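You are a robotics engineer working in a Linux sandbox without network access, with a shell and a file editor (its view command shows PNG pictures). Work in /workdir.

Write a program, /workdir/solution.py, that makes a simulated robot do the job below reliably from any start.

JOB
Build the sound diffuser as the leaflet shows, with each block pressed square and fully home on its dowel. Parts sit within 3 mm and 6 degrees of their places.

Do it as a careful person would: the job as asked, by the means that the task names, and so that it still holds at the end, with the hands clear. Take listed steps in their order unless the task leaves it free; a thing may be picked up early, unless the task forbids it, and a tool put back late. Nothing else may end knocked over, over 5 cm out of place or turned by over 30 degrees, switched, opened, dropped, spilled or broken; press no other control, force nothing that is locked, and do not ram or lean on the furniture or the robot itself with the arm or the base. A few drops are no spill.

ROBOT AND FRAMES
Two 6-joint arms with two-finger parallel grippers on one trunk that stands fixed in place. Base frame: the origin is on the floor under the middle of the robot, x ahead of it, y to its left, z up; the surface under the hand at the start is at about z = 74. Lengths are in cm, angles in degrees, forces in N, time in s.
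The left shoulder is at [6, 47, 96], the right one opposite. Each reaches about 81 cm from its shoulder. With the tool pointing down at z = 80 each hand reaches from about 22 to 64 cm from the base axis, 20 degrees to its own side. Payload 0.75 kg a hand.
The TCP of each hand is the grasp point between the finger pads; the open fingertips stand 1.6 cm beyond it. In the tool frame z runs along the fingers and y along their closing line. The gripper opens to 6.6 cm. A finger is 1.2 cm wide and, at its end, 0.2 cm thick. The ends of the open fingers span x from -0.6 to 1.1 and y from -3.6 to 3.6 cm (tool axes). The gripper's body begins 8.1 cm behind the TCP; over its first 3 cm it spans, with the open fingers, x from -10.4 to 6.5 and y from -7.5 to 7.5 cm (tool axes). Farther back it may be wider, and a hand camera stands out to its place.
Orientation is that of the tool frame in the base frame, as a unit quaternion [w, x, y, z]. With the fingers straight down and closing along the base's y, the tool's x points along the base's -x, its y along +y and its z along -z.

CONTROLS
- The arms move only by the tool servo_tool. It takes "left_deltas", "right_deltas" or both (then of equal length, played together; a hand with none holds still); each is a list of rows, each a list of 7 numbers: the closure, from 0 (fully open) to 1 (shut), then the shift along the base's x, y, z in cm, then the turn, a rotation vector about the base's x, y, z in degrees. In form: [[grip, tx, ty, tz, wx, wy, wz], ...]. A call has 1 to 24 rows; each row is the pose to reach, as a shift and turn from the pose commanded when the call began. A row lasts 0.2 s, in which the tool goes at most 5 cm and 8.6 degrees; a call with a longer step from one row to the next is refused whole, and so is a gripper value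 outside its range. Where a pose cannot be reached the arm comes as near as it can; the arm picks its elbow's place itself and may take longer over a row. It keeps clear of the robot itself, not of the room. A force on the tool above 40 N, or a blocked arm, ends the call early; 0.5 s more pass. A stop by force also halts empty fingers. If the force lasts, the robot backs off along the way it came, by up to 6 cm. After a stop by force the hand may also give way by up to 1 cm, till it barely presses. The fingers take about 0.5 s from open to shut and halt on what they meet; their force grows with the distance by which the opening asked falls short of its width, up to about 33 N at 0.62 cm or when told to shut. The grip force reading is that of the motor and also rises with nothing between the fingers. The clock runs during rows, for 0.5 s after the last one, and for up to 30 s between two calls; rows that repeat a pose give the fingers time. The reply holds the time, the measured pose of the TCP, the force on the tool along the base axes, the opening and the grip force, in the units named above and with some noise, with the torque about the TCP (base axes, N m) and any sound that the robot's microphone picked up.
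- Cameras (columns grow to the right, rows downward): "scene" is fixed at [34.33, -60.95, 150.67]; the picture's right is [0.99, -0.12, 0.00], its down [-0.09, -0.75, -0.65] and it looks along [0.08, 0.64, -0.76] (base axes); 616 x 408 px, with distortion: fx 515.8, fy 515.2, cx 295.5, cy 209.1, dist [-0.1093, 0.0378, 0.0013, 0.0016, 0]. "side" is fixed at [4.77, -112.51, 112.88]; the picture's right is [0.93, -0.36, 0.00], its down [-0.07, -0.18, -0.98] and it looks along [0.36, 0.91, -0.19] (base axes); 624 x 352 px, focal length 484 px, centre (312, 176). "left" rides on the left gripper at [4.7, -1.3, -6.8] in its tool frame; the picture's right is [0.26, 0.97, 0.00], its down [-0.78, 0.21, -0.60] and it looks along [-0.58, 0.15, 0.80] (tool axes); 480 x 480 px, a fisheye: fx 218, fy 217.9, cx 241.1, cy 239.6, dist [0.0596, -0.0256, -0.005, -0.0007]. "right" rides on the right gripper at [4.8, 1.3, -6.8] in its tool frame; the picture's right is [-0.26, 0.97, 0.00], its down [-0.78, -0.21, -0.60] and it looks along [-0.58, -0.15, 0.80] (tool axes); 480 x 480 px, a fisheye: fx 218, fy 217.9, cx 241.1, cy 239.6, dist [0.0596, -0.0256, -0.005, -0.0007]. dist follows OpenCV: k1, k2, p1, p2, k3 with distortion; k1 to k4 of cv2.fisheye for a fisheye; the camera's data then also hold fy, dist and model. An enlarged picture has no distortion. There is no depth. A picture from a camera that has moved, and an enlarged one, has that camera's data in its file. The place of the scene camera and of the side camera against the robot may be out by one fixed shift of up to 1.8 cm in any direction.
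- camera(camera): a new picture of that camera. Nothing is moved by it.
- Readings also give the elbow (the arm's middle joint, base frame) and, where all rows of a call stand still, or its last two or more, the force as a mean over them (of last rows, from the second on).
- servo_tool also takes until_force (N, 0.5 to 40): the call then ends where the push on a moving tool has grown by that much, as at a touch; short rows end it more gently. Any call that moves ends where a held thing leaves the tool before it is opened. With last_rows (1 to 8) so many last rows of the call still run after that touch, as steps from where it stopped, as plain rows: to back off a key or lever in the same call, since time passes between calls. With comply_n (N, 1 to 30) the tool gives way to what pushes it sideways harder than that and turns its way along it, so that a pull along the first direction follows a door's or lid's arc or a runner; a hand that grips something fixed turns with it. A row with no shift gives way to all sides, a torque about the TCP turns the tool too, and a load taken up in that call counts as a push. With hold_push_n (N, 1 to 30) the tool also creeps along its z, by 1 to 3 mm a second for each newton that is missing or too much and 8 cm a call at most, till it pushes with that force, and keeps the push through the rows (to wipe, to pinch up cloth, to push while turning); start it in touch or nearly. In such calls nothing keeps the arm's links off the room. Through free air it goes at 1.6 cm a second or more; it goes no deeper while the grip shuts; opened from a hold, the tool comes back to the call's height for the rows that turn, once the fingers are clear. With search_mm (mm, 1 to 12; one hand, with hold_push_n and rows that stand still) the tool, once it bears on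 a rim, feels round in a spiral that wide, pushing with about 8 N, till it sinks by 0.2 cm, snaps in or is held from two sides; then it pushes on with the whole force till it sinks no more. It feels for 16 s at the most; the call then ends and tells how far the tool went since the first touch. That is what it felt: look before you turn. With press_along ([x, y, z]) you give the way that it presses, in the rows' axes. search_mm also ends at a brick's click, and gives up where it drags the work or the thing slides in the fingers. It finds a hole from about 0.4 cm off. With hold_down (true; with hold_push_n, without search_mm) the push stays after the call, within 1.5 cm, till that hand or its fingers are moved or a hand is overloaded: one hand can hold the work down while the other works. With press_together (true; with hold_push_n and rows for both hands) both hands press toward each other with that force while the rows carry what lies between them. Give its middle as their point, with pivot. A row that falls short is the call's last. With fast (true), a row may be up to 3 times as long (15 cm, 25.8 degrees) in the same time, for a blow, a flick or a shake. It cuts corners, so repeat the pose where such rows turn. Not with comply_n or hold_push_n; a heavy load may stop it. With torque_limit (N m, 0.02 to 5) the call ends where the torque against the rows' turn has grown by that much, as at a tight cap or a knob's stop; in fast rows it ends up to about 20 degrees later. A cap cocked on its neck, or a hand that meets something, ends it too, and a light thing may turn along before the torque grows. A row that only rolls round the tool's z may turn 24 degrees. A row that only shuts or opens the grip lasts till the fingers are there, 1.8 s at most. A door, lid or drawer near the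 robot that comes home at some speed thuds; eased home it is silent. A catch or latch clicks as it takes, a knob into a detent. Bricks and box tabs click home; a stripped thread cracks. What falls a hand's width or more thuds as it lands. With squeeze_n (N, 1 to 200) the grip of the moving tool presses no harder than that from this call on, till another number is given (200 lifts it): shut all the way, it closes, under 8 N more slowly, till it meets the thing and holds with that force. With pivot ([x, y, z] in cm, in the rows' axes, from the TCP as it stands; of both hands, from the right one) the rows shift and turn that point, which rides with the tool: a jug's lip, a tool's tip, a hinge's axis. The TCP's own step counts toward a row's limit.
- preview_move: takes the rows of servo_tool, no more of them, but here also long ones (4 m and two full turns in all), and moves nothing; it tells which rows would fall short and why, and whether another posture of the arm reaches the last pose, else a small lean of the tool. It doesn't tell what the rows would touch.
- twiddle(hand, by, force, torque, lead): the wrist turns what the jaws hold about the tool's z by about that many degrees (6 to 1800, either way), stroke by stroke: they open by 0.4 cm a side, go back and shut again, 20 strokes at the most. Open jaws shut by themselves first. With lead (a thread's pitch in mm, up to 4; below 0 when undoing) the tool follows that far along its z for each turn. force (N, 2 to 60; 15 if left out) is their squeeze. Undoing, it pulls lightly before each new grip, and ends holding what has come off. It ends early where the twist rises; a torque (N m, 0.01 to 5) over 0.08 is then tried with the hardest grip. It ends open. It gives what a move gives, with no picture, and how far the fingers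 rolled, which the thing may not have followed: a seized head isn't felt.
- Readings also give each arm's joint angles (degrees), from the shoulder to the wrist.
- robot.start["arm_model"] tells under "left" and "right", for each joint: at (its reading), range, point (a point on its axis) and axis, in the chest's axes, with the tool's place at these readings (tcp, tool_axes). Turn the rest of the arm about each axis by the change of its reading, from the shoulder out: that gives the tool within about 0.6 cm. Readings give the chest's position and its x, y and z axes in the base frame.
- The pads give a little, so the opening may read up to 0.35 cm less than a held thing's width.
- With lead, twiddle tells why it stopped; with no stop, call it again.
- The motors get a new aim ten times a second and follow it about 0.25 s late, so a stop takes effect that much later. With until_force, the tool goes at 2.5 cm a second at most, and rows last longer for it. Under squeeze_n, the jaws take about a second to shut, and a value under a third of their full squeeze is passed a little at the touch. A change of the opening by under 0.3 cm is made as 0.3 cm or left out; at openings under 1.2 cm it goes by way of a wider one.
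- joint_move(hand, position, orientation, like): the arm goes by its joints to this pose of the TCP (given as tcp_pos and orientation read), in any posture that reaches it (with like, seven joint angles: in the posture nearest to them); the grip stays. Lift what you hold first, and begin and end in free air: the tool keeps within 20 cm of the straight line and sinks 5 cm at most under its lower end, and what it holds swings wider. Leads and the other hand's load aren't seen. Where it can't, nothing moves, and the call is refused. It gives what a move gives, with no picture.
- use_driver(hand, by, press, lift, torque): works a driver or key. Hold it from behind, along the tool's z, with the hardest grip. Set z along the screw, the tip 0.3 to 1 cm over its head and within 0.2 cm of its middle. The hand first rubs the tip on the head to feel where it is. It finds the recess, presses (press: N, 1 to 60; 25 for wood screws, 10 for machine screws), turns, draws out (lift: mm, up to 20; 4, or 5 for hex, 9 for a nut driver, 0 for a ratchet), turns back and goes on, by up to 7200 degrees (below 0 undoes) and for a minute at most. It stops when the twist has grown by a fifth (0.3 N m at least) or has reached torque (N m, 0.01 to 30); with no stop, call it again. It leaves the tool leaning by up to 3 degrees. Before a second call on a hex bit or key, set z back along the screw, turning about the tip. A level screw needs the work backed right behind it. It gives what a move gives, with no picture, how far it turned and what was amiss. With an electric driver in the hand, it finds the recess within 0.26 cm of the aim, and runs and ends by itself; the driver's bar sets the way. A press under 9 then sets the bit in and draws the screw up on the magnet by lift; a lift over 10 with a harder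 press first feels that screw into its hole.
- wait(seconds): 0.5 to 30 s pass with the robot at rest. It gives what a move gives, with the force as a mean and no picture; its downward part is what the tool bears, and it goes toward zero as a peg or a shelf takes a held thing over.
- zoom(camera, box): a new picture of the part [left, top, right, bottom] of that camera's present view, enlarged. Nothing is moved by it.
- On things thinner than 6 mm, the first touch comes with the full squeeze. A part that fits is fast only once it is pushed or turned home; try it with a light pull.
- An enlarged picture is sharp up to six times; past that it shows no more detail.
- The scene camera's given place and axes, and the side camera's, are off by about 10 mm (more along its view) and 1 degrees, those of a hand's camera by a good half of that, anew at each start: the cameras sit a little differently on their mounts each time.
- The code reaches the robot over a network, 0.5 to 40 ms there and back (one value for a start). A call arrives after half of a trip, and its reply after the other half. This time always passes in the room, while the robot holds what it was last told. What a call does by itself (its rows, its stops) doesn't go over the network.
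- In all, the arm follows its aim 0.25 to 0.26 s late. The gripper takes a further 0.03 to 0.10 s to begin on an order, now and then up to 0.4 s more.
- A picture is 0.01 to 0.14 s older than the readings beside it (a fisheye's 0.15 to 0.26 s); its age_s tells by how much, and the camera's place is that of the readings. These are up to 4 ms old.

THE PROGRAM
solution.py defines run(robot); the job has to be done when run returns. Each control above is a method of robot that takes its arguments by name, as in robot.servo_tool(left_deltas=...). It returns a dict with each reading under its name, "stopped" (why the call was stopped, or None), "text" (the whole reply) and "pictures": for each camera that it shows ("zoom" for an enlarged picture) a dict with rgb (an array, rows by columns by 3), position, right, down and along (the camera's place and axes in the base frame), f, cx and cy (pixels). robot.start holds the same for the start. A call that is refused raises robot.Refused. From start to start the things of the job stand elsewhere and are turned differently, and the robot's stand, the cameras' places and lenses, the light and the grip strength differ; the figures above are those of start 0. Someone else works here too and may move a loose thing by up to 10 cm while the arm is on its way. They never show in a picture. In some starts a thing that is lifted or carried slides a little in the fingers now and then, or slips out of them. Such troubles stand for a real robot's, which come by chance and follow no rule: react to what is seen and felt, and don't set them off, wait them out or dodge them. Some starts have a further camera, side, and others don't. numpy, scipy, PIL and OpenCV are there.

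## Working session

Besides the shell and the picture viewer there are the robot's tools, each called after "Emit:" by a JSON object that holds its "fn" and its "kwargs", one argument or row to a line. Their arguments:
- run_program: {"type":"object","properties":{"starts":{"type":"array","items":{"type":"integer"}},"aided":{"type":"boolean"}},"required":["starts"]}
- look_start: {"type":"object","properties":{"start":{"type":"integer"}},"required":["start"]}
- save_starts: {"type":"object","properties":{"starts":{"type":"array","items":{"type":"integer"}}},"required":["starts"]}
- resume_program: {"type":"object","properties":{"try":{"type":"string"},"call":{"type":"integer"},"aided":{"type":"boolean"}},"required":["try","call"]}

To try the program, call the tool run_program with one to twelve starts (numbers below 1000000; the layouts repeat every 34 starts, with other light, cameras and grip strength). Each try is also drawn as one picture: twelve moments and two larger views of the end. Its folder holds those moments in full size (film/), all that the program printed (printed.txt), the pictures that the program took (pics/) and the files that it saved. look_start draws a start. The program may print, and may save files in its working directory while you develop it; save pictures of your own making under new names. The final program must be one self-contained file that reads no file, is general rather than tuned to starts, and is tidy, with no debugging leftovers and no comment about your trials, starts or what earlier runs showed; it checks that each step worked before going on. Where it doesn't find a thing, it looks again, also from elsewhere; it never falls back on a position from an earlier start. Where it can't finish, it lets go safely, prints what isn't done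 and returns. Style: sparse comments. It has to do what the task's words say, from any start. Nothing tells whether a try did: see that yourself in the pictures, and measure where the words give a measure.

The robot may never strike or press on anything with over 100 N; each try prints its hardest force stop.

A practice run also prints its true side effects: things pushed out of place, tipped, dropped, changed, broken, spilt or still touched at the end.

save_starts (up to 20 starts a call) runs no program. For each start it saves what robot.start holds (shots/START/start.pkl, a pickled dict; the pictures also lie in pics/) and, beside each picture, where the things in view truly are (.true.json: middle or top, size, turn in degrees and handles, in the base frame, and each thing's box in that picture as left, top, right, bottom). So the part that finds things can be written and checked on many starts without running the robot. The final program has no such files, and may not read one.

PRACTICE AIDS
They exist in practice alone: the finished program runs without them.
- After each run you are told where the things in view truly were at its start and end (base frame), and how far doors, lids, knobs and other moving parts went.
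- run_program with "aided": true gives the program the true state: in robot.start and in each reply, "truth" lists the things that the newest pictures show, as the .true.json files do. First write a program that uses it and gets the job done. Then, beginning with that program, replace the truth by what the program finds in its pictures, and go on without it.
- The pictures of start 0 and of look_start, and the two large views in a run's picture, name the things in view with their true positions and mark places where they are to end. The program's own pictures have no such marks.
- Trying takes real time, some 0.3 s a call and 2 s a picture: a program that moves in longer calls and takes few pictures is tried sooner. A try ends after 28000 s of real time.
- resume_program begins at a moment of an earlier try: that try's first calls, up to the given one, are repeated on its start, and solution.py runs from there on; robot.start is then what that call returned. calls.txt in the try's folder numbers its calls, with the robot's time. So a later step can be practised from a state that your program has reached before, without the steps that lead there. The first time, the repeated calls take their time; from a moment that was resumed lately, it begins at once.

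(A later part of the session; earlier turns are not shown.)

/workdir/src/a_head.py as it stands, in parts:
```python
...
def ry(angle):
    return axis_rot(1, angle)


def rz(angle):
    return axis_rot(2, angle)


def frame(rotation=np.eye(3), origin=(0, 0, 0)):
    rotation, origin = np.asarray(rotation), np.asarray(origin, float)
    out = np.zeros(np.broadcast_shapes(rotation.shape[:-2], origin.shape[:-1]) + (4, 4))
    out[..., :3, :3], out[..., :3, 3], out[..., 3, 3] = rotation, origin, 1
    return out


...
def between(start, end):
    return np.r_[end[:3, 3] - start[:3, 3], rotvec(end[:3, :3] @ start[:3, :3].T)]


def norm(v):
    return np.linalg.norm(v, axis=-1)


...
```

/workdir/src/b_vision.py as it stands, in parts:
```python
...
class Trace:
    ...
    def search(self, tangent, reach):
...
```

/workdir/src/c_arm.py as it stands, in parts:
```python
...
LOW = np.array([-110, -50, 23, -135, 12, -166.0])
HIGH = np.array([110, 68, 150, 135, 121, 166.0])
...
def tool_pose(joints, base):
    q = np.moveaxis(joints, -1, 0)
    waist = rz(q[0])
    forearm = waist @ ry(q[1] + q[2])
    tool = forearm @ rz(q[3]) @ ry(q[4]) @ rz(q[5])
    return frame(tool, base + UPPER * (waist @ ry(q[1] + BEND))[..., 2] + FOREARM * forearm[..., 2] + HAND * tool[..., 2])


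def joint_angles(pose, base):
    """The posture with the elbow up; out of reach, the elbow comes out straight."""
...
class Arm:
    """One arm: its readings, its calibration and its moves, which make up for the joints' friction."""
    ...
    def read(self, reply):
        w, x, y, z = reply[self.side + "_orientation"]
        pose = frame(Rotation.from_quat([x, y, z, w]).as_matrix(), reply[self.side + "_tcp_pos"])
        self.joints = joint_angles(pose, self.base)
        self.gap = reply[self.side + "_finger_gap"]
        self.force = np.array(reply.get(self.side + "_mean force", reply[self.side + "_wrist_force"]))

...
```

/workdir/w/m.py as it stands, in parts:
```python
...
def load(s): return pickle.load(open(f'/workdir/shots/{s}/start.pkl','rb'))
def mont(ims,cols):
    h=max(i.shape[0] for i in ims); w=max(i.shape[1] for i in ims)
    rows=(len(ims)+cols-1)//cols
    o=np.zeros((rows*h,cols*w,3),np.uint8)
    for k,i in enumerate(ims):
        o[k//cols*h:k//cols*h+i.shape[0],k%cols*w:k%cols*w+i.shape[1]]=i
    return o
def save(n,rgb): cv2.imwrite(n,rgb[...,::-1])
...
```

```bash
cd /workdir/runs/015_start8; awk '$1>=151 && $1<=182' out.txt | cut -c1-170; echo; awk '$1>=824 && $1<=842' out.txt | cut -c1-170; echo;  awk '$1>=926 && $1<=985' out.txt | cut -c1-170
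```

```text
 151    v029 c99 l n14 sup 0.96/278 slack 0.06/0.18
 151 FETCH aside left teal(42.0,13.8,76.0) cost 1.0 tilt 0 open 5.0 hole 3.0 q [-44.  42.  84.   2.  53. -91.]
 153    v030 c101 l n14 sup 0.94/285 slack 0.04/0.07
 155    v031 c103 l n14 sup 0.92/282 slack 0.04/0.09
 156       line miss [-0.03  0.01 -0.  ]
 158       gap 3.89
 159    v032 c107 l n14 sup 0.93/158 slack 0.04/0.05 load 0.94 [0. 0. 0.]
 159 PLACE lying [55.69 42.42] tilt 0
 164    v033 c109 l n14 sup 0.90/42 slack 0.09/0.16 load 0.95 [ 0.   -0.    0.09]
 166       line miss [ 0.08 -0.06  0.49]
 166 TROUBLE the hand met something on its way down gap 3.89 [ 0.1 -0.3 11.1]
 167    v034 c112 l n14 sup 0.95/46 slack 0.09/0.18 load 0.96 [ 0.   -0.   -0.03]
 167 PLACE lying [54.28 41.28] tilt 0
 169    v035 c114 l n14 sup 0.94/49 slack 0.08/0.14 load 0.89 [ 0.01 -0.03 -0.01]
 170       line miss [ 0.11 -0.05  0.49]
 170 TROUBLE the hand met something on its way down gap 3.89 [ 1.1  0.7 13.6]
 172    v036 c117 l n14 sup 0.96/56 slack 0.08/0.15 load 0.90 [-0.01  0.03 -0.03]
 172 PLACE lying [54.03 42.03] tilt 0
 174    v037 c119 l n14 sup 0.94/47 slack 0.05/0.11 load 0.95 [ 0.   -0.02 -0.01]
 175       line miss [0.13 0.02 0.48]
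 175 TROUBLE the hand met something on its way down gap 3.89 [-0.3 -1.1 10.3]
 177    v038 c122 l n14 sup 0.96/52 slack 0.03/0.04 load 0.95 [-0.    0.02  0.04]
 177 PLACE lying [46.94 48.96] tilt 0
 179    v039 c124 l n14 sup 1.00/81 slack 0.07/0.13 load 0.75 [ 0.81 -0.17  5.85]
 179 PLACE lying [54.86 41.07] tilt 6
 181    v040 c126 l n14 sup 0.95/42 slack 0.03/0.07 load 0.83 [ 0.09  0.04 -3.42]

 824    v180 c584 l n14 sup 0.90/361 slack 0.07/0.10
 824 FETCH  left teal(44.4,48.9,76.0) cost 2.1 tilt 45 open 5.0 hole 3.0 q [  3.  59.  61.   0. 103.  -2.]
 832    v181 c587 l n14 sup 0.83/248 slack 0.07/0.06
 834    v182 c589 l n14 sup 0.81/237 slack 0.04/0.02
 836 TROUBLE stopped in row 7 (left hand): the force on the tool passed its limit at 40 N (the readings are from after the stop); the commanded pose is now the measured o
 837    v183 c592 l n14 sup 0.84/249 slack 0.06/0.15
 837 FETCH  right teal(35.6,5.9,76.0) cost 2.1 tilt 30 open 5.0 hole 5.4 q [50. 55. 63. 39. 51. 99.]

 926    v199 c651 l n14 sup 0.70/80 slack 0.07/0.08 load 0.98 [0. 0. 0.]
 926 PLACE lying [43.58  5.84] tilt 0
 938    v200 c655 l n14 sup 0.86/84 slack 0.02/0.06 load 0.77 [0.27 0.51 4.37]
 938 PLACE lying [35.93  7.88] tilt 4
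 941    v201 c657 l n14 sup 0.77/137 slack 0.03/0.09 load 0.82 [ 0.   -0.02 -0.02]
 943       line miss [ 0.02 -0.02  0.22]
 946    v202 c661 l n14 sup 0.87/263 slack 0.05/0.18
 946 FETCH  left teal(35.4,8.0,76.0) cost 2.0 tilt 45 open 5.0 hole 2.0 q [-68.  34. 119. 107.  29.  39.]
 950    v203 c663 l n14 sup 0.92/424 slack 0.06/0.29
 951    v204 c665 l n14 sup 0.93/424 slack 0.06/0.27
 953       line miss [ 0.18 -0.1   7.3 ]
 953 TROUBLE the hand met something on its way down gap 5.02 [-2.4  4.9  3.6]
 955    v205 c668 l n14 sup 0.93/413 slack 0.06/0.20
 955 FETCH  left teal(35.3,8.0,76.0) cost 2.0 tilt 45 open 5.0 hole 2.0 q [ -66.   36.  116.  106.   28. -137.]
 964    v206 c672 l n14 sup 0.93/464 slack 0.07/0.17
 967    v207 c674 l n14 sup 0.90/463 slack 0.05/0.23
 970       line miss [-0.   -0.34  7.16]
 970 TROUBLE the hand met something on its way down gap 5.02 [ 1.1 -1.   3.5]
 972    v208 c677 l n14 sup 0.94/463 slack 0.03/0.05
 972 FETCH  left teal(35.4,8.0,76.0) cost 2.1 tilt 45 open 5.0 hole 4.3 q [ -68.   34.  119.  106.   30. -140.]
 975    v209 c679 l n14 sup 0.91/443 slack 0.11/0.16
 978    v210 c681 l n14 sup 0.90/431 slack 0.07/0.17
 982       line miss [-0.05 -0.16  7.05]
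 982 TROUBLE the hand met something on its way down gap 5.02 [ 1.2 -2.5  3.9]
 983    v211 c684 l n14 sup 0.91/444 slack 0.02/0.14
 983 FETCH  left teal(35.4,8.0,76.0) cost 2.5 tilt 30 open 5.0 hole 4.3 q [-62.  32. 109.  55.  22.  96.]
```

View /workdir/runs/015_start8/film.png

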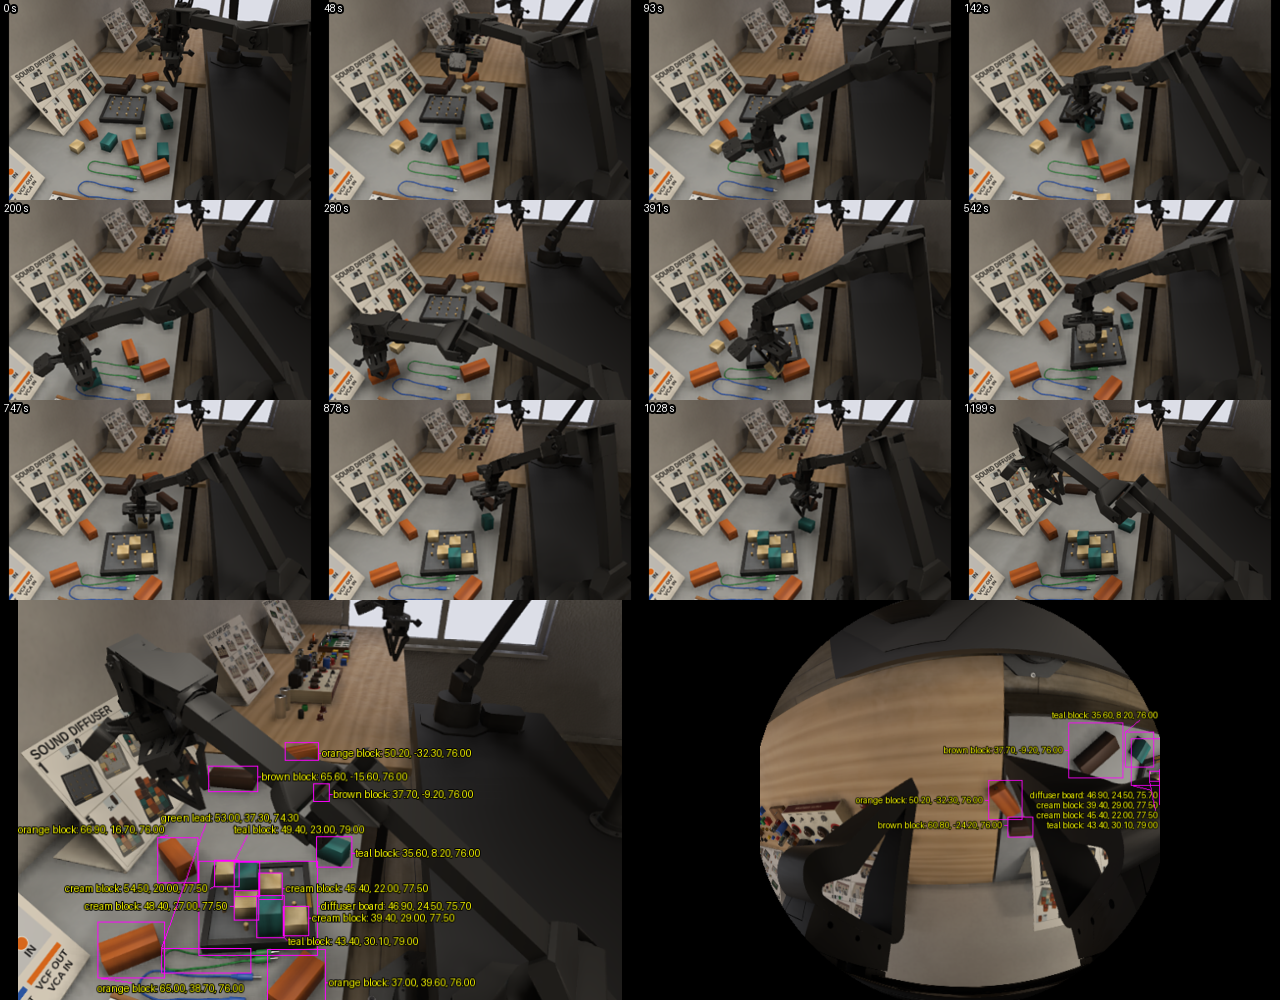

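```bash
cd /workdir/runs/015_start8; sed -n '655,668p' calls.txt | cut -c1-700; tail -12 out.txt | cut -c1-200; tail -4 calls.txt | cut -c1-900
```

```text
655 938.2 s camera
656 941.4 s servo_tool
657 941.4 s camera
658 943.2 s servo_tool
659 944.1 s servo_tool
660 946.0 s servo_tool
661 946.0 s camera
662 950.0 s servo_tool
663 950.0 s camera
664 950.8 s servo_tool
665 950.8 s camera
666 952.6 s servo_tool
667 954.6 s servo_tool
668 954.6 s camera
  File "solution.py", line 772, in send
    reply = self.robot.servo_tool(**{self.side + "_deltas": rows}, **options)
  File "solution.py", line 1721, in f
    o = getattr(s.r, n)(**k); S['calls'] += 1; S['t'] = o.get('clock', S['t'])
    return self._answer()
           ~~~~~~~~~~~~^^
Refused: row 7 steps farther than a row can; nothing moved

1178 END cpu 76 pending [(0, 1), (0, 2), (1, 0), (1, 3), (2, 1), (2, 3), (3, 1), (3, 3)]
788 1174.6 s servo_tool
789 1174.6 s camera
790 1175.3 s zoom
791 1177.9 s servo_tool
```

```bash
cd /workdir/runs/015_start0; awk '$1>=645 && $1<=730' out.txt | cut -c1-190
```

```text
 645    v129 c425 r n14 sup 0.84/448 slack 0.06/0.30
 645 FETCH  left teal(58.5,41.8,76.0) cost 2.0 tilt 45 open 5.0 hole 4.0 q [-16.  37. 112. 109.  25.  42.]
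 660    v130 c430 l n14 sup 0.87/123 slack 0.02/0.14
 662    v131 c432 l n14 sup 0.90/121 slack 0.01/0.12
 664       line miss [-0.07  0.02 -0.02]
 665       gap 3.9
 666    v132 c436 l n14 sup 0.77/28 slack 0.03/0.10 load 0.99 [0. 0. 0.]
 666 SEAT (2, 0) left tilt 45 q [ -49.   19.  135.  100.   34. -145.]
 677    v133 c439 l n14 sup 0.90/417 slack 0.01/0.25 load 0.92 [-0.    0.02 -0.27] err [ 0.02 -0.08  5.26  0.3   0.09  0.62]
 679       line miss [ 0.05 -0.07  0.02] at [-0.01  0.22  3.62]
 679    v134 c441 l n14 sup 0.89/415 slack 0.03/0.19 load 0.94 [ 0.   -0.   -0.01] err [-0.02  0.22  3.6   0.09 -0.13  0.02]
 683       line miss [-0.   -0.03  0.04] at [-0.05  0.16  2.19]
 684       line miss [ 0.    0.09 -0.09] at [-0.09  0.01  2.01]
 684    v135 c446 l n14 sup 0.90/381 slack 0.03/0.15 load 0.71 [-0.62 -0.61  0.36] err [-0.09  0.    2.87 -0.28 -0.08  0.15]
 687       line miss [ 0.05 -0.02  0.32] at [0.02 0.06 0.98]
 689       line miss [ 0.3  -0.01  0.77] at [0.02 0.33 0.88]
 690       press 16 F [-1.9  7.4 31.3] miss [ 0.12  0.06  0.72 -0.34 -0.78 -0.17]
 692       press 3 F [-13.3  12.8  22.5] miss [ 0.13  0.02  0.7  -0.14 -0.53 -0.09]
 692    v136 c452 l n14 sup 0.88/349 slack 0.03/0.18 load 0.62 [-1.5  -1.69 -1.71] err [-0.01 -0.03  2.96  2.26  0.04  0.07]
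 693 TROUBLE stopped in row 5 (left hand): the force on the tool passed its limit at 42 N (the readings are from after the stop); the commanded pose is now the measured one gap 3.9 [-4.   0.
 695    v137 c455 l n14 sup 0.21/427 slack 0.06/0.14 load 0.27 [0. 0. 0.] board(41.8,20.1,74.0)0.1 cream(35.4,26.1,77.5)0.2 cream(48.2,14.1,77.5)0.2 teal(35.8,13.7,79.0)0.1 orange(63.0,2.6,7
 695 PLACE up [37.39  2.7 ] tilt 44
 700    v138 c458 l n14 sup 0.14/174 slack 0.02/0.09 load 0.35 [0. 0. 0.] board(41.8,20.1,74.0)0.0 teal(35.8,13.7,79.0)0.1 brown(59.2,-15.7,76.0)0.1 brown(60.0,-24.7,76.0)0.6
 702 TROUBLE stopped in row 6 (left hand): the force on the tool passed its limit at 44 N (the readings are from after the stop); the commanded pose is now the measured one gap 3.9 [-0.8  1.
 704    drop brown(59.2,-15.7,76.0)
 704    v139 c461 l n14 sup 0.18/212 slack 0.03/0.15 load 0.26 [0. 0. 0.] board(41.8,20.1,74.0)0.1 teal(35.8,13.7,79.0)0.1 brown(59.2,-15.7,76.0)0.2
 704 PLACE up [34.04  1.87] tilt 44
 708    v140 c464 l n14 sup 0.12/154 slack 0.06/0.10 load 0.27 [0. 0. 0.] board(41.8,20.1,74.0)0.0 orange(40.7,-18.0,76.0)0.2
 710 TROUBLE stopped in row 7 (left hand): the force on the tool passed its limit at 40 N (the readings are from after the stop); the commanded pose is now the measured one gap 3.99 [-2.7  1
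 711    drop orange(40.7,-18.0,76.0)
 711    v141 c467 l n13 sup 0.06/194 slack 0.01/0.04 load 0.38 [0. 0. 0.] board(41.8,20.1,74.0)0.1 teal(35.8,13.7,79.0)0.0 brown(60.0,-24.7,76.0)0.1 orange(40.7,-18.0,76.0)0.1
 711 PLACE up [35.06  2.68] tilt 44
 715    drop brown(60.0,-24.7,76.0)
 715    v142 c470 l n12 sup 0.14/133 slack 0.04/0.06 load 0.42 [ 0.    0.14 16.04] board(41.8,20.1,74.0)0.1 brown(60.0,-24.7,76.0)0.2
 715 PLACE lying [34.02  2.67] tilt 30
 719 TROUBLE stopped in row 15 (left hand): the arm was blocked (hand on something outside); the commanded pose is now the measured one gap 4.29 [ 1.5 -1.5  1. ]
 721    v143 c473 l n12 sup 0.09/177 slack 0.02/0.07 load 0.31 [0. 0. 0.] board(41.8,20.1,74.0)0.1 cream(48.2,14.1,77.5)0.1 teal(35.8,13.7,79.0)0.0
 721 PLACE lying [36.38  3.58] tilt 30
 727 TROUBLE stopped in row 18 (left hand): the arm was blocked (hand on something outside); the commanded pose is now the measured one gap 4.8 [ 0.2 -3.3  4.9]
 727    drop teal(36.5,0.7,83.8)
 730    v144 c480 l n15 sup 0.48/328 slack 0.04/0.09 board(41.8,20.1,74.0)0.0 cream(48.2,14.1,77.5)0.0 teal(40.6,-0.8,77.0)0.6
 730 SEARCH {'cream': 4, 'teal': 2, 'orange': 3, 'brown': 1}
```

```bash
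cd /workdir; cat w/dev.py w/truth.py w/m.py; python3 -c "
import pickle
L=pickle.load(open('runs/015_start1/looks.pkl','rb'))
l=L[89]; print(l['n'],l['call']); 
for t in l['truth'][:4]: print(t)
"
```

```text
import sys,os,pickle,time,glob
SRC='/workdir/src/'
for _f in sorted(glob.glob(SRC+'[a-w]_*.py')): exec(compile(open(_f).read(),_f,'exec'))
from m import load,mont,save
from truth import truth
np.set_printoptions(precision=2,suppress=True,linewidth=200)
def from_truth(T):
    out=[]
    for t in T:
        if 'board' in t['name']: out.insert(0,Board(frame(rz(t['yaw']),[*t['centre'][:2],TABLE])@frame(origin=[0,.05,0])))
        elif 'block' in t['name']:
            out.append(Block(t['name'].split()[0],frame(rz(t['yaw'])@ry(t['tilt']),t['centre'])))
    return out
def draw(view,traces=(),things=None,s=2):
    im=cv2.resize(np.clip(255*(view.rgb/255)**.8,0,255).astype(np.uint8),None,fx=s,fy=s,interpolation=cv2.INTER_CUBIC)
    m=cv2.resize(view.clear,None,fx=s,fy=s,interpolation=cv2.INTER_NEAREST)==0
    im[m]=im[m]*0.8+np.array([0,0,50])
    for tr in traces:
        P,g,w=tr.residuals(things,1.5); U=(view.project(P)+.5)*s-.5
        for u,ww in zip(U,w): cv2.circle(im,tuple(int(x) for x in u.round()),1,(0,255,0) if ww>.15 else (255,255,0) if ww>.03 else (255,0,0),-1)
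    return im
import json,glob
def truth(s):
    out=[]
    for f in sorted(glob.glob(f'/workdir/shots/{s}/pics/*.true.json')):
        for t in json.load(open(f))['things']:
            if not any(t['name']==o['name'] and t['centre']==o['centre'] for o in out): out.append(t)
    return out
if __name__=='__main__':
    from m import *
    for s in range(34):
        T=truth(s); d=load(s)
        b=[t for t in T if t['name']=='diffuser board'][0]
        from collections import Counter
        bl=[t for t in T if 'block' in t['name']]
        print(s,b['centre'],b['size'],b['yaw'],dict(Counter((t['name'][:3],t['tilt'],t['size'][2]) for t in bl)).values(), 'x',min(t['centre'][0] for t in bl),max(t['centre'][0] for t in bl),'y',min(t['centre'][1] for t in bl),max(t['centre'][1] for t in bl),list(d['pictures'])[3:],d['chest position'],d['arm_model']['left']['point'][1], set(t['name'] for t in T if 'block' not in t['name'])-{'diffuser board'})
import pickle, numpy as np, cv2, sys
def load(s): return pickle.load(open(f'/workdir/shots/{s}/start.pkl','rb'))
def mont(ims,cols):
    h=max(i.shape[0] for i in ims); w=max(i.shape[1] for i in ims)
    rows=(len(ims)+cols-1)//cols
    o=np.zeros((rows*h,cols*w,3),np.uint8)
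    for k,i in enumerate(ims):
        o[k//cols*h:k//cols*h+i.shape[0],k%cols*w:k%cols*w+i.shape[1]]=i
    return o
def save(n,rgb): cv2.imwrite(n,rgb[...,::-1])
def plot(series,w=320,h=220,title='',line=False):
    im=np.full((h,w,3),255,np.uint8); X=np.concatenate([s[0] for s in series]); Y=np.concatenate([s[1] for s in series])
    x0,x1,y0,y1=X.min(),X.max(),Y.min(),Y.max(); x1+=1e-6; y1+=1e-6
    f=lambda x,y:(int(10+(x-x0)/(x1-x0)*(w-20)),int(h-10-(y-y0)/(y1-y0)*(h-30)))
    cv2.line(im,f(0,y0),f(0,y1),(200,200,200)); cv2.line(im,f(x0,0),f(x1,0),(200,200,200))
    for s,c in zip(series,[(220,0,0),(0,0,220),(0,150,0),(0,0,0),(200,0,200),(0,180,180)]):
        for x,y in zip(*s): cv2.circle(im,f(x,y),2,c,-1)
        if line: cv2.polylines(im,[np.array([f(x,y) for x,y in zip(*s)])],False,c)
    cv2.putText(im,f'{title} x{x0:.1f}..{x1:.1f} y{y0:.2f}..{y1:.2f}',(2,12),0,.42,(0,0,0)); cv2.rectangle(im,(0,0),(w-1,h-1),(0,0,0))
    return im
90 300
{'name': 'diffuser board', 'centre': [43.3, -33.0, 75.7], 'size': [19.1, 19.2, 3.5], 'yaw': -96.0, 'tilt': 0, 'foot_top_z': [74.0, 77.5]}
{'name': 'cream block', 'centre': [45.7, -31.0, 78.7], 'size': [4.0, 4.0, 3.0], 'yaw': 174.0, 'tilt': 1, 'foot_top_z': [77.2, 80.3]}
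{'name': 'cream block', 'centre': [44.5, -51.9, 75.5], 'size': [4.0, 4.0, 3.0], 'yaw': 29.0, 'tilt': 0, 'foot_top_z': [74.0, 77.0]}
{'name': 'cream block', 'centre': [50.3, 14.4, 75.5], 'size': [4.0, 4.0, 3.0], 'yaw': -153.0, 'tilt': 0, 'foot_top_z': [74.0, 77.0]}
```

```bash
cd /workdir; ls runs/015_start1/pics | head -8; ls runs/015_start1/pics | wc -l; du -sh runs/015_start1; df -h . | tail -1; for s in 0 1 8; do echo start $s; grep -E 'SEAT|line miss.* at ' runs/015_start$s/out.txt | awk '/SEAT/{printf "\n%s %s%s t%s:", $1,$3,$4,$7; next} {gsub(/[\[\]]/," "); if ($7=="at" && $6>0.25) printf " [%s %s h%s m%s]", $8,$9,$10,$6; else if ($10<0.9) printf " ok(%s m%s)", $10,$6}'; echo; done
```

```text
000_left.json
000_left.png
000_right.json
000_right.png
000_scene.json
000_scene.png
000_side.json
000_side.png
650
123M	runs/015_start1
/dev/vda        252G  2.7G   79G   4% /
start 0

412 (2,2) t16: [-0.03 0.11 h1.26 m0.61] ok(0.56 m-0.09) ok(0.14 m0.04)
444 (1,1) t15: ok(0.89 m0.24) ok(0.13 m0.03)
505 (0,3) t14: [0.13 -0.05 h1.24 m0.59] [0.09 0.05 h1.21 m0.56] ok(0.79 m0.14) ok(0.21 m0.11)
574 (3,0) t14: [0.06 0.13 h1.27 m0.61] [0.09 0.18 h2.48 m0.37] ok(0.73 m0.08) ok(0.14 m0.04)
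614 (3,3) t45: ok(0.67 m0.02) ok(0.08 m-0.03)
666 (2,0) t45: [0.02 0.06 h0.98 m0.32] [0.02 0.33 h0.88 m0.77]
start 1

473 (1,1) t14: [-0.02 0.05 h1.23 m0.58] [0.01 0.06 h1.2 m0.55] [-0.01 0.03 h1.16 m0.51] ok(0.82 m0.17) ok(0.2 m0.11)
534 (2,2) t1: ok(0.7 m0.05) ok(0.07 m-0.03)
625 (0,3) t15: [0.11 0.04 h1.18 m0.53] [0.02 0.14 h1.21 m0.56] [0.02 0.08 h1.18 m0.52] ok(0.61 m-0.04) ok(0.06 m-0.04)
707 (3,0) t15: ok(0.67 m0.02) ok(0.21 m0.11)
768 (3,3) t15: ok(0.72 m0.07) ok(0.14 m0.04)
844 (2,0) t15: ok(0.75 m0.1) ok(0.2 m0.1)
922 (1,2) t15: [0.01 0.15 h2.41 m0.31] [-0.01 0.04 h1.16 m0.51] ok(0.76 m0.11) ok(0.13 m0.03)
963 (0,2) t15: ok(0.54 m-0.11) ok(0.06 m-0.03)
1073 (1,0) t15: [-0.04 0.1 h1.16 m0.51] [-0.03 0.05 h1.15 m0.5] ok(0.63 m-0.02) ok(0.08 m-0.01)
1186 (2,3) t15: [0.12 0.09 h1.22 m0.56] [0.08 0.13 h1.14 m0.49] ok(0.74 m0.09) ok(0.09 m-0.01)
1286 (3,1) t15:
1294 (3,1) t16: [0.1 0.03 h1.14 m0.49] [-0.06 0.05 h1.14 m0.48] [-0.11 0.06 h1.07 m0.42] ok(0.07 m-0.03)
start 8

386 (2,2) t15: ok(0.65 m-0.) ok(0.08 m-0.02)
431 (1,1) t30: ok(0.85 m0.19) ok(0.25 m0.15)
662 (3,0) t16: [0.05 0.04 h1.24 m0.59] [0.13 0.12 h2.51 m0.41] [0.2 0.3 h1.2 m0.55] [0.15 0.13 h2.36 m0.26] ok(0.67 m0.02) ok(0.17 m0.07)
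765 (0,3) t16: ok(0.72 m0.07) ok(0.11 m0.01)
796 (2,0) t46: [-0.01 0. h1.21 m0.56] ok(0.59 m-0.06) ok(0.1 m-0.)
884 (1,2) t15: [0.12 0.23 h2.43 m0.29] ok(0.58 m-0.07) ok(0.11 m0.01)
```

```bash
cd /workdir; cat > w/seatstat.py <<'E'
from dev import *
import re
for run in sys.argv[1:]:
    L={l['n']:l for l in pickle.load(open(f'/workdir/runs/{run}/looks.pkl','rb'))}
    groups=[]
    for line in open(f'/workdir/runs/{run}/out.txt'):
        if 'SEAT' in line: groups.append([line[:30].strip()])
        m=re.search(r'v(\d+) .* err \[(.*?)\]',line)
        if m: groups[-1].append((int(m[1]),np.array(m[2].split(),float)))
    for g in groups:
        rows=[]
        for n,e in g[1:]:
            l=L[n]; b=[b for b in l['blocks'] if b[5]][0]
            T=[t for t in l['truth'] if t['name']==b[0]+' block']
            if not T: continue
            t=min(T,key=lambda t:norm(t['centre']-b[1][:3,3]))
            rows.append((n,e,np.array(t['centre']),t['tilt'],t['yaw'],l['board']))
        if len(rows)<2 or rows[-1][1][2]>.2: continue
        print(run,g[0])
        for n,e,c,ti,ya,B in rows[:-1]:
            if e[2]<1.5: print('   v%d'%n,'est',e[:3],'true',(c-rows[-1][2])@B[:3,:3],'tilt',ti,'yaw',ya-rows[-1][4])
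        print('   home est',rows[-1][1],'z',rows[-1][2][2])
E
cd w; python3 seatstat.py 015_start0 015_start1 015_start8
```

```text
015_start0 412 SEAT (2, 2) left tilt 16
   v80 est [-0.04  0.07  1.3 ] true [0.  0.1 1.2] tilt 1 yaw 1.0
   home est [-0.03  0.08  0.03 -0.38  0.01  0.21] z 77.5
015_start0 444 SEAT (1, 1) left tilt 15
   home est [ 0.05  0.01  0.02 -0.14  0.46  0.6 ] z 77.5
015_start0 505 SEAT (0, 3) left tilt 14
   v102 est [ 0.16 -0.07  1.24] true [ 0.1 -0.1  1.3] tilt 1 yaw 0.0
   v104 est [0.06 0.06 1.22] true [0.  0.1 1.2] tilt 0 yaw 0.0
   home est [ 0.06  0.02 -0.   -0.43  0.88  0.17] z 77.5
015_start0 574 SEAT (3, 0) left tilt 14
   v118 est [0.04 0.09 1.26] true [0.1  0.09 1.3 ] tilt 1 yaw 0.0
   home est [-0.02  0.05  0.01 -0.33 -0.28 -0.01] z 77.5
015_start0 614 SEAT (3, 3) right tilt 45
   home est [-0.18  0.07 -0.01  0.14  0.69 -3.36] z 79.0
015_start1 473 SEAT (1, 1) right tilt 14
   v90 est [0.01 0.03 1.22] true [-0.11  0.09  1.2 ] tilt 1 yaw 0.0
   v92 est [-0.09  0.05  1.26] true [-0.11  0.09  1.3 ] tilt 1 yaw 0.0
   v94 est [-0.09 -0.01  1.22] true [-0.1  -0.01  1.2 ] tilt 1 yaw 0.0
   home est [-0.03 -0.    0.01  0.02  0.78 -0.43] z 77.5
015_start1 534 SEAT (2, 2) right tilt 1
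   home est [ 0.    0.01 -0.03  0.7   0.16  0.28] z 77.5
015_start1 625 SEAT (0, 3) right tilt 15
   v122 est [0.05 0.05 1.17] true [0.  0.  1.2] tilt 0 yaw 0.0
   v124 est [0.   0.1  1.23] true [-0.1 -0.   1.3] tilt 0 yaw 0.0
   v126 est [0.02 0.05 1.19] true [0.  0.  1.3] tilt 1 yaw 0.0
   home est [ 0.09  0.   -0.06 -0.21 -0.36 -0.38] z 77.5
015_start1 707 SEAT (3, 0) right tilt 15
   home est [-0.08 -0.03 -0.06  0.05 -0.39 -0.35] z 77.5
015_start1 768 SEAT (3, 3) right tilt 15
   home est [-0.03 -0.01 -0.04 -0.24 -0.25  0.15] z 79.0
015_start1 844 SEAT (2, 0) right tilt 15
   home est [-0.09  0.52 -0.01 19.68  0.92  1.29] z 79.1
015_start1 922 SEAT (1, 2) right tilt 15
   v185 est [-0.02  0.05  1.18] true [-0.   0.1  1.1] tilt 0 yaw 0.0
   home est [-0.05 -0.02  0.07 -0.    0.01  0.13] z 79.1
015_start1 963 SEAT (0, 2) right tilt 15
   home est [ 0.03  0.   -0.03  0.07 -0.   -0.01] z 80.5
015_start1 1073 SEAT (1, 0) right tilt 15
   v212 est [-0.05  0.08  1.19] true [-0.1  0.1  1.3] tilt 0 yaw -1.0
   v214 est [-0.02  0.02  1.14] true [-0.1  0.   1.2] tilt 0 yaw -1.0
   home est [ 0.06  0.   -0.05 -0.14 -0.64 -0.52] z 80.5
015_start1 1186 SEAT (2, 3) right tilt 15
   v234 est [0.23 0.04 1.2 ] true [0.  0.1 1.3] tilt 1 yaw 0.0
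   v236 est [0.23 0.11 1.17] true [0.  0.1 1.3] tilt 1 yaw 1.0
   home est [ 0.45  0.03 -0.18  1.07 -6.57  0.64] z 80.5
015_start1 1294 SEAT (3, 1) right tilt 16
   v252 est [0.23 0.01 1.29] true [ 0.1 -0.   1.2] tilt 1 yaw -1.0
   v254 est [0.17 0.01 1.23] true [0.  0.1 1.2] tilt 1 yaw -1.0
   home est [ 0.02 -0.07  0.02 -0.22 -1.83  0.9 ] z 80.6
015_start8 386 SEAT (2, 2) left tilt 15
   home est [-0.02 -0.03  0.06 -0.28  0.3  -0.7 ] z 77.5
015_start8 431 SEAT (1, 1) left tilt 30
   home est [ 0.11  0.03 -0.    0.22 -0.37  0.16] z 77.5
015_start8 662 SEAT (3, 0) left tilt 16
   v143 est [ 0.06 -0.01  1.26] true [0.12 0.07 1.3 ] tilt 1 yaw -1.0
   v145 est [0.18 0.24 1.38] true [0.19 0.37 1.3 ] tilt 6 yaw -1.0
   home est [ 0.01 -0.12 -0.05 -1.02 -0.43  0.57] z 77.5
015_start8 765 SEAT (0, 3) left tilt 16
   home est [ 0.02  0.1  -0.04 -0.48  0.04 -0.2 ] z 77.5
015_start8 796 SEAT (2, 0) left tilt 46
   v177 est [0.01 0.02 1.25] true [0.12 0.07 1.2 ] tilt 1 yaw 0.0
   home est [-0.09 -0.02  0.01 -0.13 -0.03 -0.23] z 79.0
015_start8 884 SEAT (1, 2) left tilt 15
   home est [-0.01 -0.07 -0.03  0.37 -0.07 -0.33] z 79.0
```

```bash
cd /workdir/w; python3 -c "
from dev import *
ims=[cv2.imread('/workdir/runs/015_start0/v%03d.jpg'%n)[40:440,40:440,::-1] for n in (135,136,137,138)]
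save('a.png',mont(ims,4))
L={l['n']:l for l in pickle.load(open('/workdir/runs/015_start0/looks.pkl','rb'))}
for n in range(134,146):
    print(n,L[n]['joints'].round(),[(t['name'][:5],t['centre'],t['tilt']) for t in L[n]['truth'] if t['name'][:4] in('diff','teal') and t['centre'][0]<50])
"
```

```text
134 [ -48.   12.  135.   89.   33. -132.] [('diffu', [41.6, 20.1, 75.7], 0), ('teal ', [35.7, 13.6, 79.0], 0), ('teal ', [39.5, 26.2, 82.6], 0)]
135 [ -48.   14.  136.   95.   33. -138.] [('diffu', [41.6, 20.1, 75.7], 0), ('teal ', [35.7, 13.6, 79.0], 0), ('teal ', [39.3, 26.3, 81.0], 0)]
136 [ -48.   19.  136.  103.   35. -148.] [('diffu', [41.6, 20.1, 75.7], 0), ('teal ', [35.7, 13.6, 79.0], 0), ('teal ', [39.4, 26.2, 79.0], 0)]
137 [ -47.   16.  135.   97.   32. -138.] [('diffu', [41.4, 19.9, 78.9], 0), ('teal ', [35.3, 13.6, 82.2], 0), ('teal ', [39.2, 26.1, 82.3], 0)]
138 [ -69.   46.   81.   55.   57. -114.] [('diffu', [40.7, -2.6, 75.7], 0), ('teal ', [35.6, -9.7, 79.0], 0), ('teal ', [37.7, 3.2, 79.0], 0)]
139 [ -69.   46.   82.   54.   59. -112.] [('diffu', [40.3, -2.2, 76.2], 3), ('teal ', [35.2, -9.4, 79.2], 3), ('teal ', [37.4, 3.5, 79.7], 3)]
140 [ -70.   41.   94.   65.   44. -116.] [('diffu', [37.4, -3.6, 75.8], 0), ('teal ', [31.4, -10.0, 79.0], 0), ('teal ', [35.3, 2.6, 79.0], 0)]
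141 [ -71.   40.   93.   63.   45. -113.] [('diffu', [36.3, -3.9, 77.2], 6), ('teal ', [30.0, -9.9, 80.7], 6), ('teal ', [34.9, 2.2, 81.0], 6)]
142 [ -73.   45.   85.   56.   55. -115.] [('diffu', [36.0, -4.0, 75.7], 0), ('teal ', [30.1, -10.4, 79.0], 0), ('teal ', [33.8, 2.2, 79.0], 0)]
143 [-70.  37.  85.  49.  54. -60.] [('diffu', [34.5, -3.2, 79.3], 24), ('teal ', [25.6, -6.2, 79.8], 24), ('teal ', [34.9, 1.6, 84.9], 24)]
144 [-68.  37.  79.  40.  58.   1.] [('diffu', [32.3, -1.8, 75.7], 0), ('teal ', [25.6, 3.8, 79.0], 0), ('teal ', [38.3, 0.8, 79.0], 0)]
145 [ -45.   31.   55.   -0.   83. -154.] [('diffu', [32.3, -1.8, 75.7], 0), ('teal ', [25.6, 3.8, 79.0], 0), ('teal ', [38.3, 0.8, 79.0], 0)]
```

View /workdir/w/a.png

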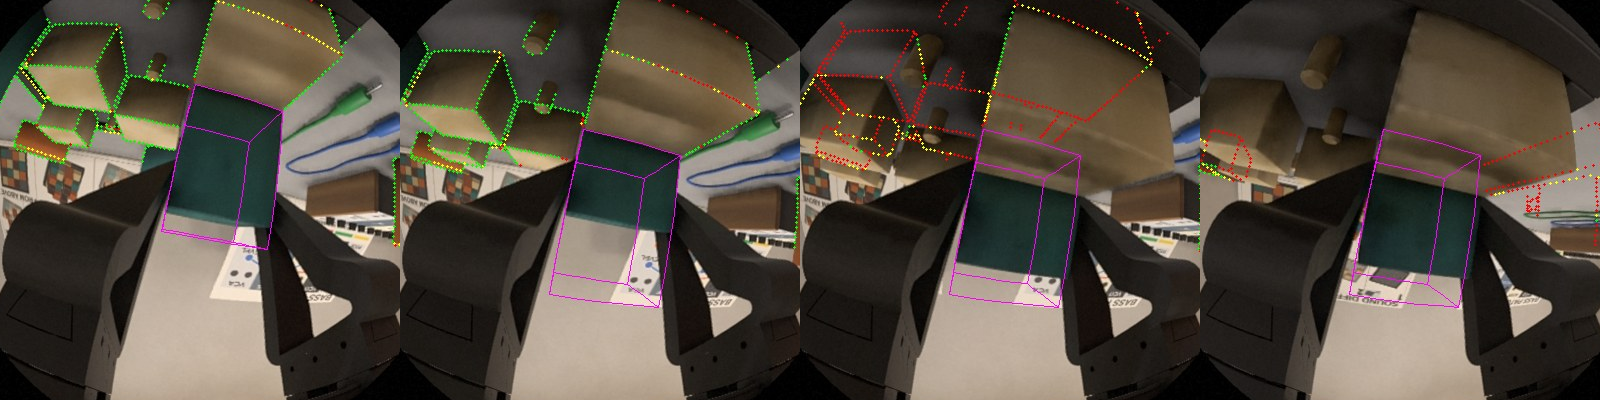

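```bash
cd /workdir/w; python3 -c "
from dev import *
L={l['n']:l for l in pickle.load(open('/workdir/runs/015_start8/looks.pkl','rb'))}
for n in range(198,210):
    l=L[n]; print(n,l['call'],l['joints'].round(1),tool_pose(l['joints'],np.array([6,47,96.]))[:3,3])
print(L[209]['error'])
"; cd /workdir; cp solution.py w/sol015.py; cat > solution.py <<'E'
def run(robot):
    print(robot.start['text'][:900])
E
```

```text
198 647 [  2.   23.3 113.1   1.9  42.1  -3.2] [44.54 48.78 79.5 ]
199 651 [  2.   22.7 113.    1.8  42.9  -2.8] [44.55 48.79 79.96]
200 655 [-48.4  52.3  58.1   2.2  68.1 121.5] [43.73  5.53 79.2 ]
201 657 [-53.   41.6  78.5   0.3  62.6 152.9] [35.8   7.61 79.4 ]
202 661 [-53.1  39.2  77.8   0.5  65.8 152.8] [35.77  7.62 81.87]
203 663 [-67.5  24.5 119.5  91.1  28.6  57.3] [32.42  8.17 82.48]
204 665 [-67.5  24.5 119.5  91.1  28.6  57.3] [32.41  8.18 82.48]
205 668 [-67.8   8.9 115.6  64.4  33.5  87.5] [32.71  7.85 94.36]
206 672 [-65.1  16.3 114.6  64.6  29.2 -91.6] [33.92  7.82 88.93]
207 674 [ -65.2   20.6  115.    74.3   27.6 -103.1] [34.12  7.36 86.16]
208 677 [-65.5  11.9 109.6  51.5  34.1 -77.7] [33.88  6.85 93.87]
209 679 [-67.7  13.7 118.3  66.3  30.2 -95.7] [31.7   8.48 89.13]
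[ 0.64 -0.2   0.02 -2.09  1.21 -0.84  0.28  0.06  0.04  0.59 -0.51  0.1   0.41  0.5   0.01]
```

Emit:
{"fn": "resume_program", "kwargs": {
  "try": "015_start8",
  "call": 662
}}

```text
start 8: the program ran to its end; ended at 950 s after 0 calls; force stops 2, the hardest at 40 N; side effects: none; picture: runs/016_start8/film.png
truly, at the start (base frame, cm): diffuser board middle [56.4, -0.6, 75.7], turned -84.0 degrees; cream block middle [49.9, -19.3, 75.5], turned 152.0 degrees; cream block middle [42.4, -19.4, 75.5], turned -8.0 degrees; cream block middle [45.2, 14.5, 75.5], turned 14.0 degrees; cream block middle [67.2, 26.1, 75.5], turned -108.0 degrees; teal block middle [35.8, 6.0, 76.0], turned -66.0 degrees; teal block middle [35.0, 23.2, 76.0], turned -79.0 degrees; teal block middle [55.8, 22.0, 76.0], turned -101.0 degrees; orange block middle [66.9, 16.7, 76.0], turned -40.0 degrees; orange block middle [50.2, -32.3, 76.0], turned 64.0 degrees; orange block middle [46.7, 25.2, 76.0], turned -59.0 degrees; orange block middle [36.5, 31.4, 76.0], turned 34.0 degrees; brown block middle [37.7, -9.2, 76.0], turned 135.0 degrees; brown block middle [65.6, -15.6, 76.0], turned 0.0 degrees; brown block middle [60.8, -24.2, 76.0], turned 87.0 degrees; green plug middle [43.1, 30.5, 74.6], turned -90.0 degrees
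truly, at the end (base frame, cm): diffuser board middle [46.9, 24.5, 75.7], turned -76.0 degrees; cream block middle [54.5, 20.0, 77.5], turned -166.0 degrees; cream block middle [39.4, 29.0, 77.5], turned -76.0 degrees; cream block middle [45.4, 22.0, 77.5], turned 14.0 degrees; cream block middle [48.4, 27.0, 77.5], turned -167.0 degrees; teal block middle [49.4, 23.0, 79.0], turned 104.0 degrees; teal block middle [43.4, 30.1, 79.0], turned -76.0 degrees; teal block middle [35.6, 8.2, 76.0], turned 157.0 degrees; orange block middle [66.9, 16.7, 76.0], turned -40.0 degrees; orange block middle [50.2, -32.3, 76.0], turned 64.0 degrees; orange block middle [65.0, 38.7, 76.0], turned -141.0 degrees; orange block middle [37.0, 39.6, 76.0], turned -116.0 degrees; brown block middle [37.7, -9.2, 76.0], turned 135.0 degrees; brown block middle [65.6, -15.6, 76.0], turned 0.0 degrees; brown block middle [60.8, -24.2, 76.0], turned 87.0 degrees; green plug middle [43.4, 34.2, 74.6], turned -73.0 degrees
clock: 950.0
left_tcp_pos: [32.41, 8.17, 82.47]
left_orientation: [0.079, 0.899, -0.211, 0.376]
left_wrist_force: [4.1, -8.0, -5.3]
left_torque: [0.08, -0.16, 0.17]
left_finger_gap: 5.02
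left_finger_force: 0.1
left_joint angles: [67.6, 24.6, 0.0, 119.4, -91.0, 28.7, -57.4]
left_elbow: [12.79, 30.5, 120.82]
left hand out of reach, approached as far as the arm can: row 15 (row 15: the arm would meet the robot's body; short by 0.3 cm and 1.0 degrees)
right_tcp_pos: [26.4, -41.07, 104.37]
right_orientation: [0.021, -0.067, 0.997, 0.041]
right_wrist_force: [0.6, -0.2, 0.9]
right_torque: [-0.01, -0.02, -0.01]
right_finger_gap: 4.98
right_finger_force: 0.1
right_joint angles: [12.3, -30.0, 0.0, 121.4, 4.3, 85.6, 4.3]
right_elbow: [-3.6, -49.12, 125.0]
left joints allow a turn about the tool's z of: [120.0, -230.0]
chest position: [-0.02, 0.01, 96.0]
chest axes: [[1.0, 0.0, 0.0], [0.0, 1.0, 0.0]
```

```bash
cd /workdir/src; cat build.sh; cat > x8.py <<'E'

import pickle
def run(robot):
    out=[]; rng=np.random.default_rng(0)
    for side in ('left','right'):
        arm=Arm(robot,side); start=tool_pose(arm.joints,arm.base); n=0
        while n<170:
            y=-arm.sign*rng.uniform(-12,45); z=rng.uniform(76,100)
            R=rz(rng.uniform(0,360))@ry(180-rng.uniform(0,62))@rz(rng.uniform(0,360))
            P=frame(R,np.c_[np.arange(46,21,-2.),np.full(13,y),np.full(13,z)])
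            q=joint_angles(P,arm.base); ok=((q>LOW+1)&(q<HIGH-1)).all(1)
            ok&=np.r_[True,np.abs(np.diff(q,axis=0)).max(1)<30]
            if not ok[-3]: continue
            last=10
            while last<12 and ok[last+1]: last+=1
            first=10
            while first>0 and ok[first-1]: first-=1
            if first>4: continue
            way=tool_pose(np.linspace(arm.joints,q[first],11)[1:],arm.base)
            poses=np.concatenate([way,P[first+1:last+1]])
            rows=[[0,*map(float,between(start,p))] for p in poses]
            try: t=robot.preview_move(**{side+'_deltas':rows})['text']
            except robot.Refused as e: t='REFUSED %s'%e
            out.append((side,poses,t)); n+=1
    pickle.dump(out,open('body.pkl','wb'))
    print([o[2][:300] for o in out if 'body' in o[2]][:2],out[0][2][:300])
run_=run
E
./build.sh x8.py; python3 -c "import ast;ast.parse(open('../solution.py').read())"
```

```text
#!/bin/sh
cd /workdir/src; cat [a-w]_*.py "$@" > ../solution.py; python -m py_compile ../solution.py
```

Emit:
{"fn": "run_program", "kwargs": {
  "starts": [0],
  "aided": true
}}

```text
start 0: the program ran to its end; ended at 3 s after 340 calls; force stops 0; side effects: none; picture: runs/017_start0/film.png
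truly, at the start (base frame, cm): diffuser board middle [48.9, -1.5, 75.7], turned -90.0 degrees; cream block middle [48.8, -17.8, 75.5], turned 75.0 degrees; cream block middle [29.3, -10.8, 75.5], turned -103.0 degrees; cream block middle [35.7, -10.8, 75.5], turned 87.0 degrees; cream block middle [38.6, 23.5, 75.5], turned -7.0 degrees; teal block middle [50.4, -25.0, 76.0], turned -85.0 degrees; teal block middle [31.1, 22.5, 76.0], turned 17.0 degrees; teal block middle [60.2, 23.9, 76.0], turned -53.0 degrees; orange block middle [47.7, 24.9, 76.0], turned -33.0 degrees; orange block middle [41.0, -17.9, 76.0], turned -139.0 degrees; orange block middle [32.5, 3.3, 76.0], turned 151.0 degrees; orange block middle [62.7, 2.6, 76.0], turned -109.0 degrees; brown block middle [36.0, 12.1, 76.0], turned -11.0 degrees; brown block middle [58.9, -15.6, 76.0], turned -12.0 degrees; brown block middle [59.6, -24.6, 76.0], turned 60.0 degrees; green plug middle [38.1, 30.5, 74.6], turned -90.0 degrees
truly, at the end (base frame, cm): diffuser board middle [48.9, -1.5, 75.7], turned -90.0 degrees; cream block middle [48.8, -17.8, 75.5], turned 75.0 degrees; cream block middle [29.3, -10.8, 75.5], turned -103.0 degrees; cream block middle [35.7, -10.8, 75.5], turned 87.0 degrees; cream block middle [38.6, 23.5, 75.5], turned -7.0 degrees; teal block middle [50.4, -25.0, 76.0], turned -85.0 degrees; teal block middle [31.1, 22.5, 76.0], turned 17.0 degrees; teal block middle [60.2, 23.9, 76.0], turned -53.0 degrees; orange block middle [47.7, 24.9, 76.0], turned -33.0 degrees; orange block middle [41.0, -17.9, 76.0], turned -139.0 degrees; orange block middle [32.5, 3.3, 76.0], turned 151.0 degrees; orange block middle [62.7, 2.6, 76.0], turned -109.0 degrees; brown block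 middle [36.0, 12.1, 76.0], turned -11.0 degrees; brown block middle [58.9, -15.6, 76.0], turned -12.0 degrees; brown block middle [59.6, -24.6, 76.0], turned 60.0 degrees; green plug middle [38.1, 30.5, 74.6], turned -90.0 degrees
["left hand would fall short: row 20, 21, 22 (row 20: the arm would meet the robot's body; short by 1.2 cm and 0.0 degrees; no clear posture reaches the last pose from here)", "left hand would fall short: row 20 (row 20: the arm would meet the robot's body; short by 0.5 cm and 0.0 degrees; no clear posture reaches the last pose from here; it does with the tool turned by [-13.0, 2.0, -7.0] degrees about the base axes)"] every row is in reach
```

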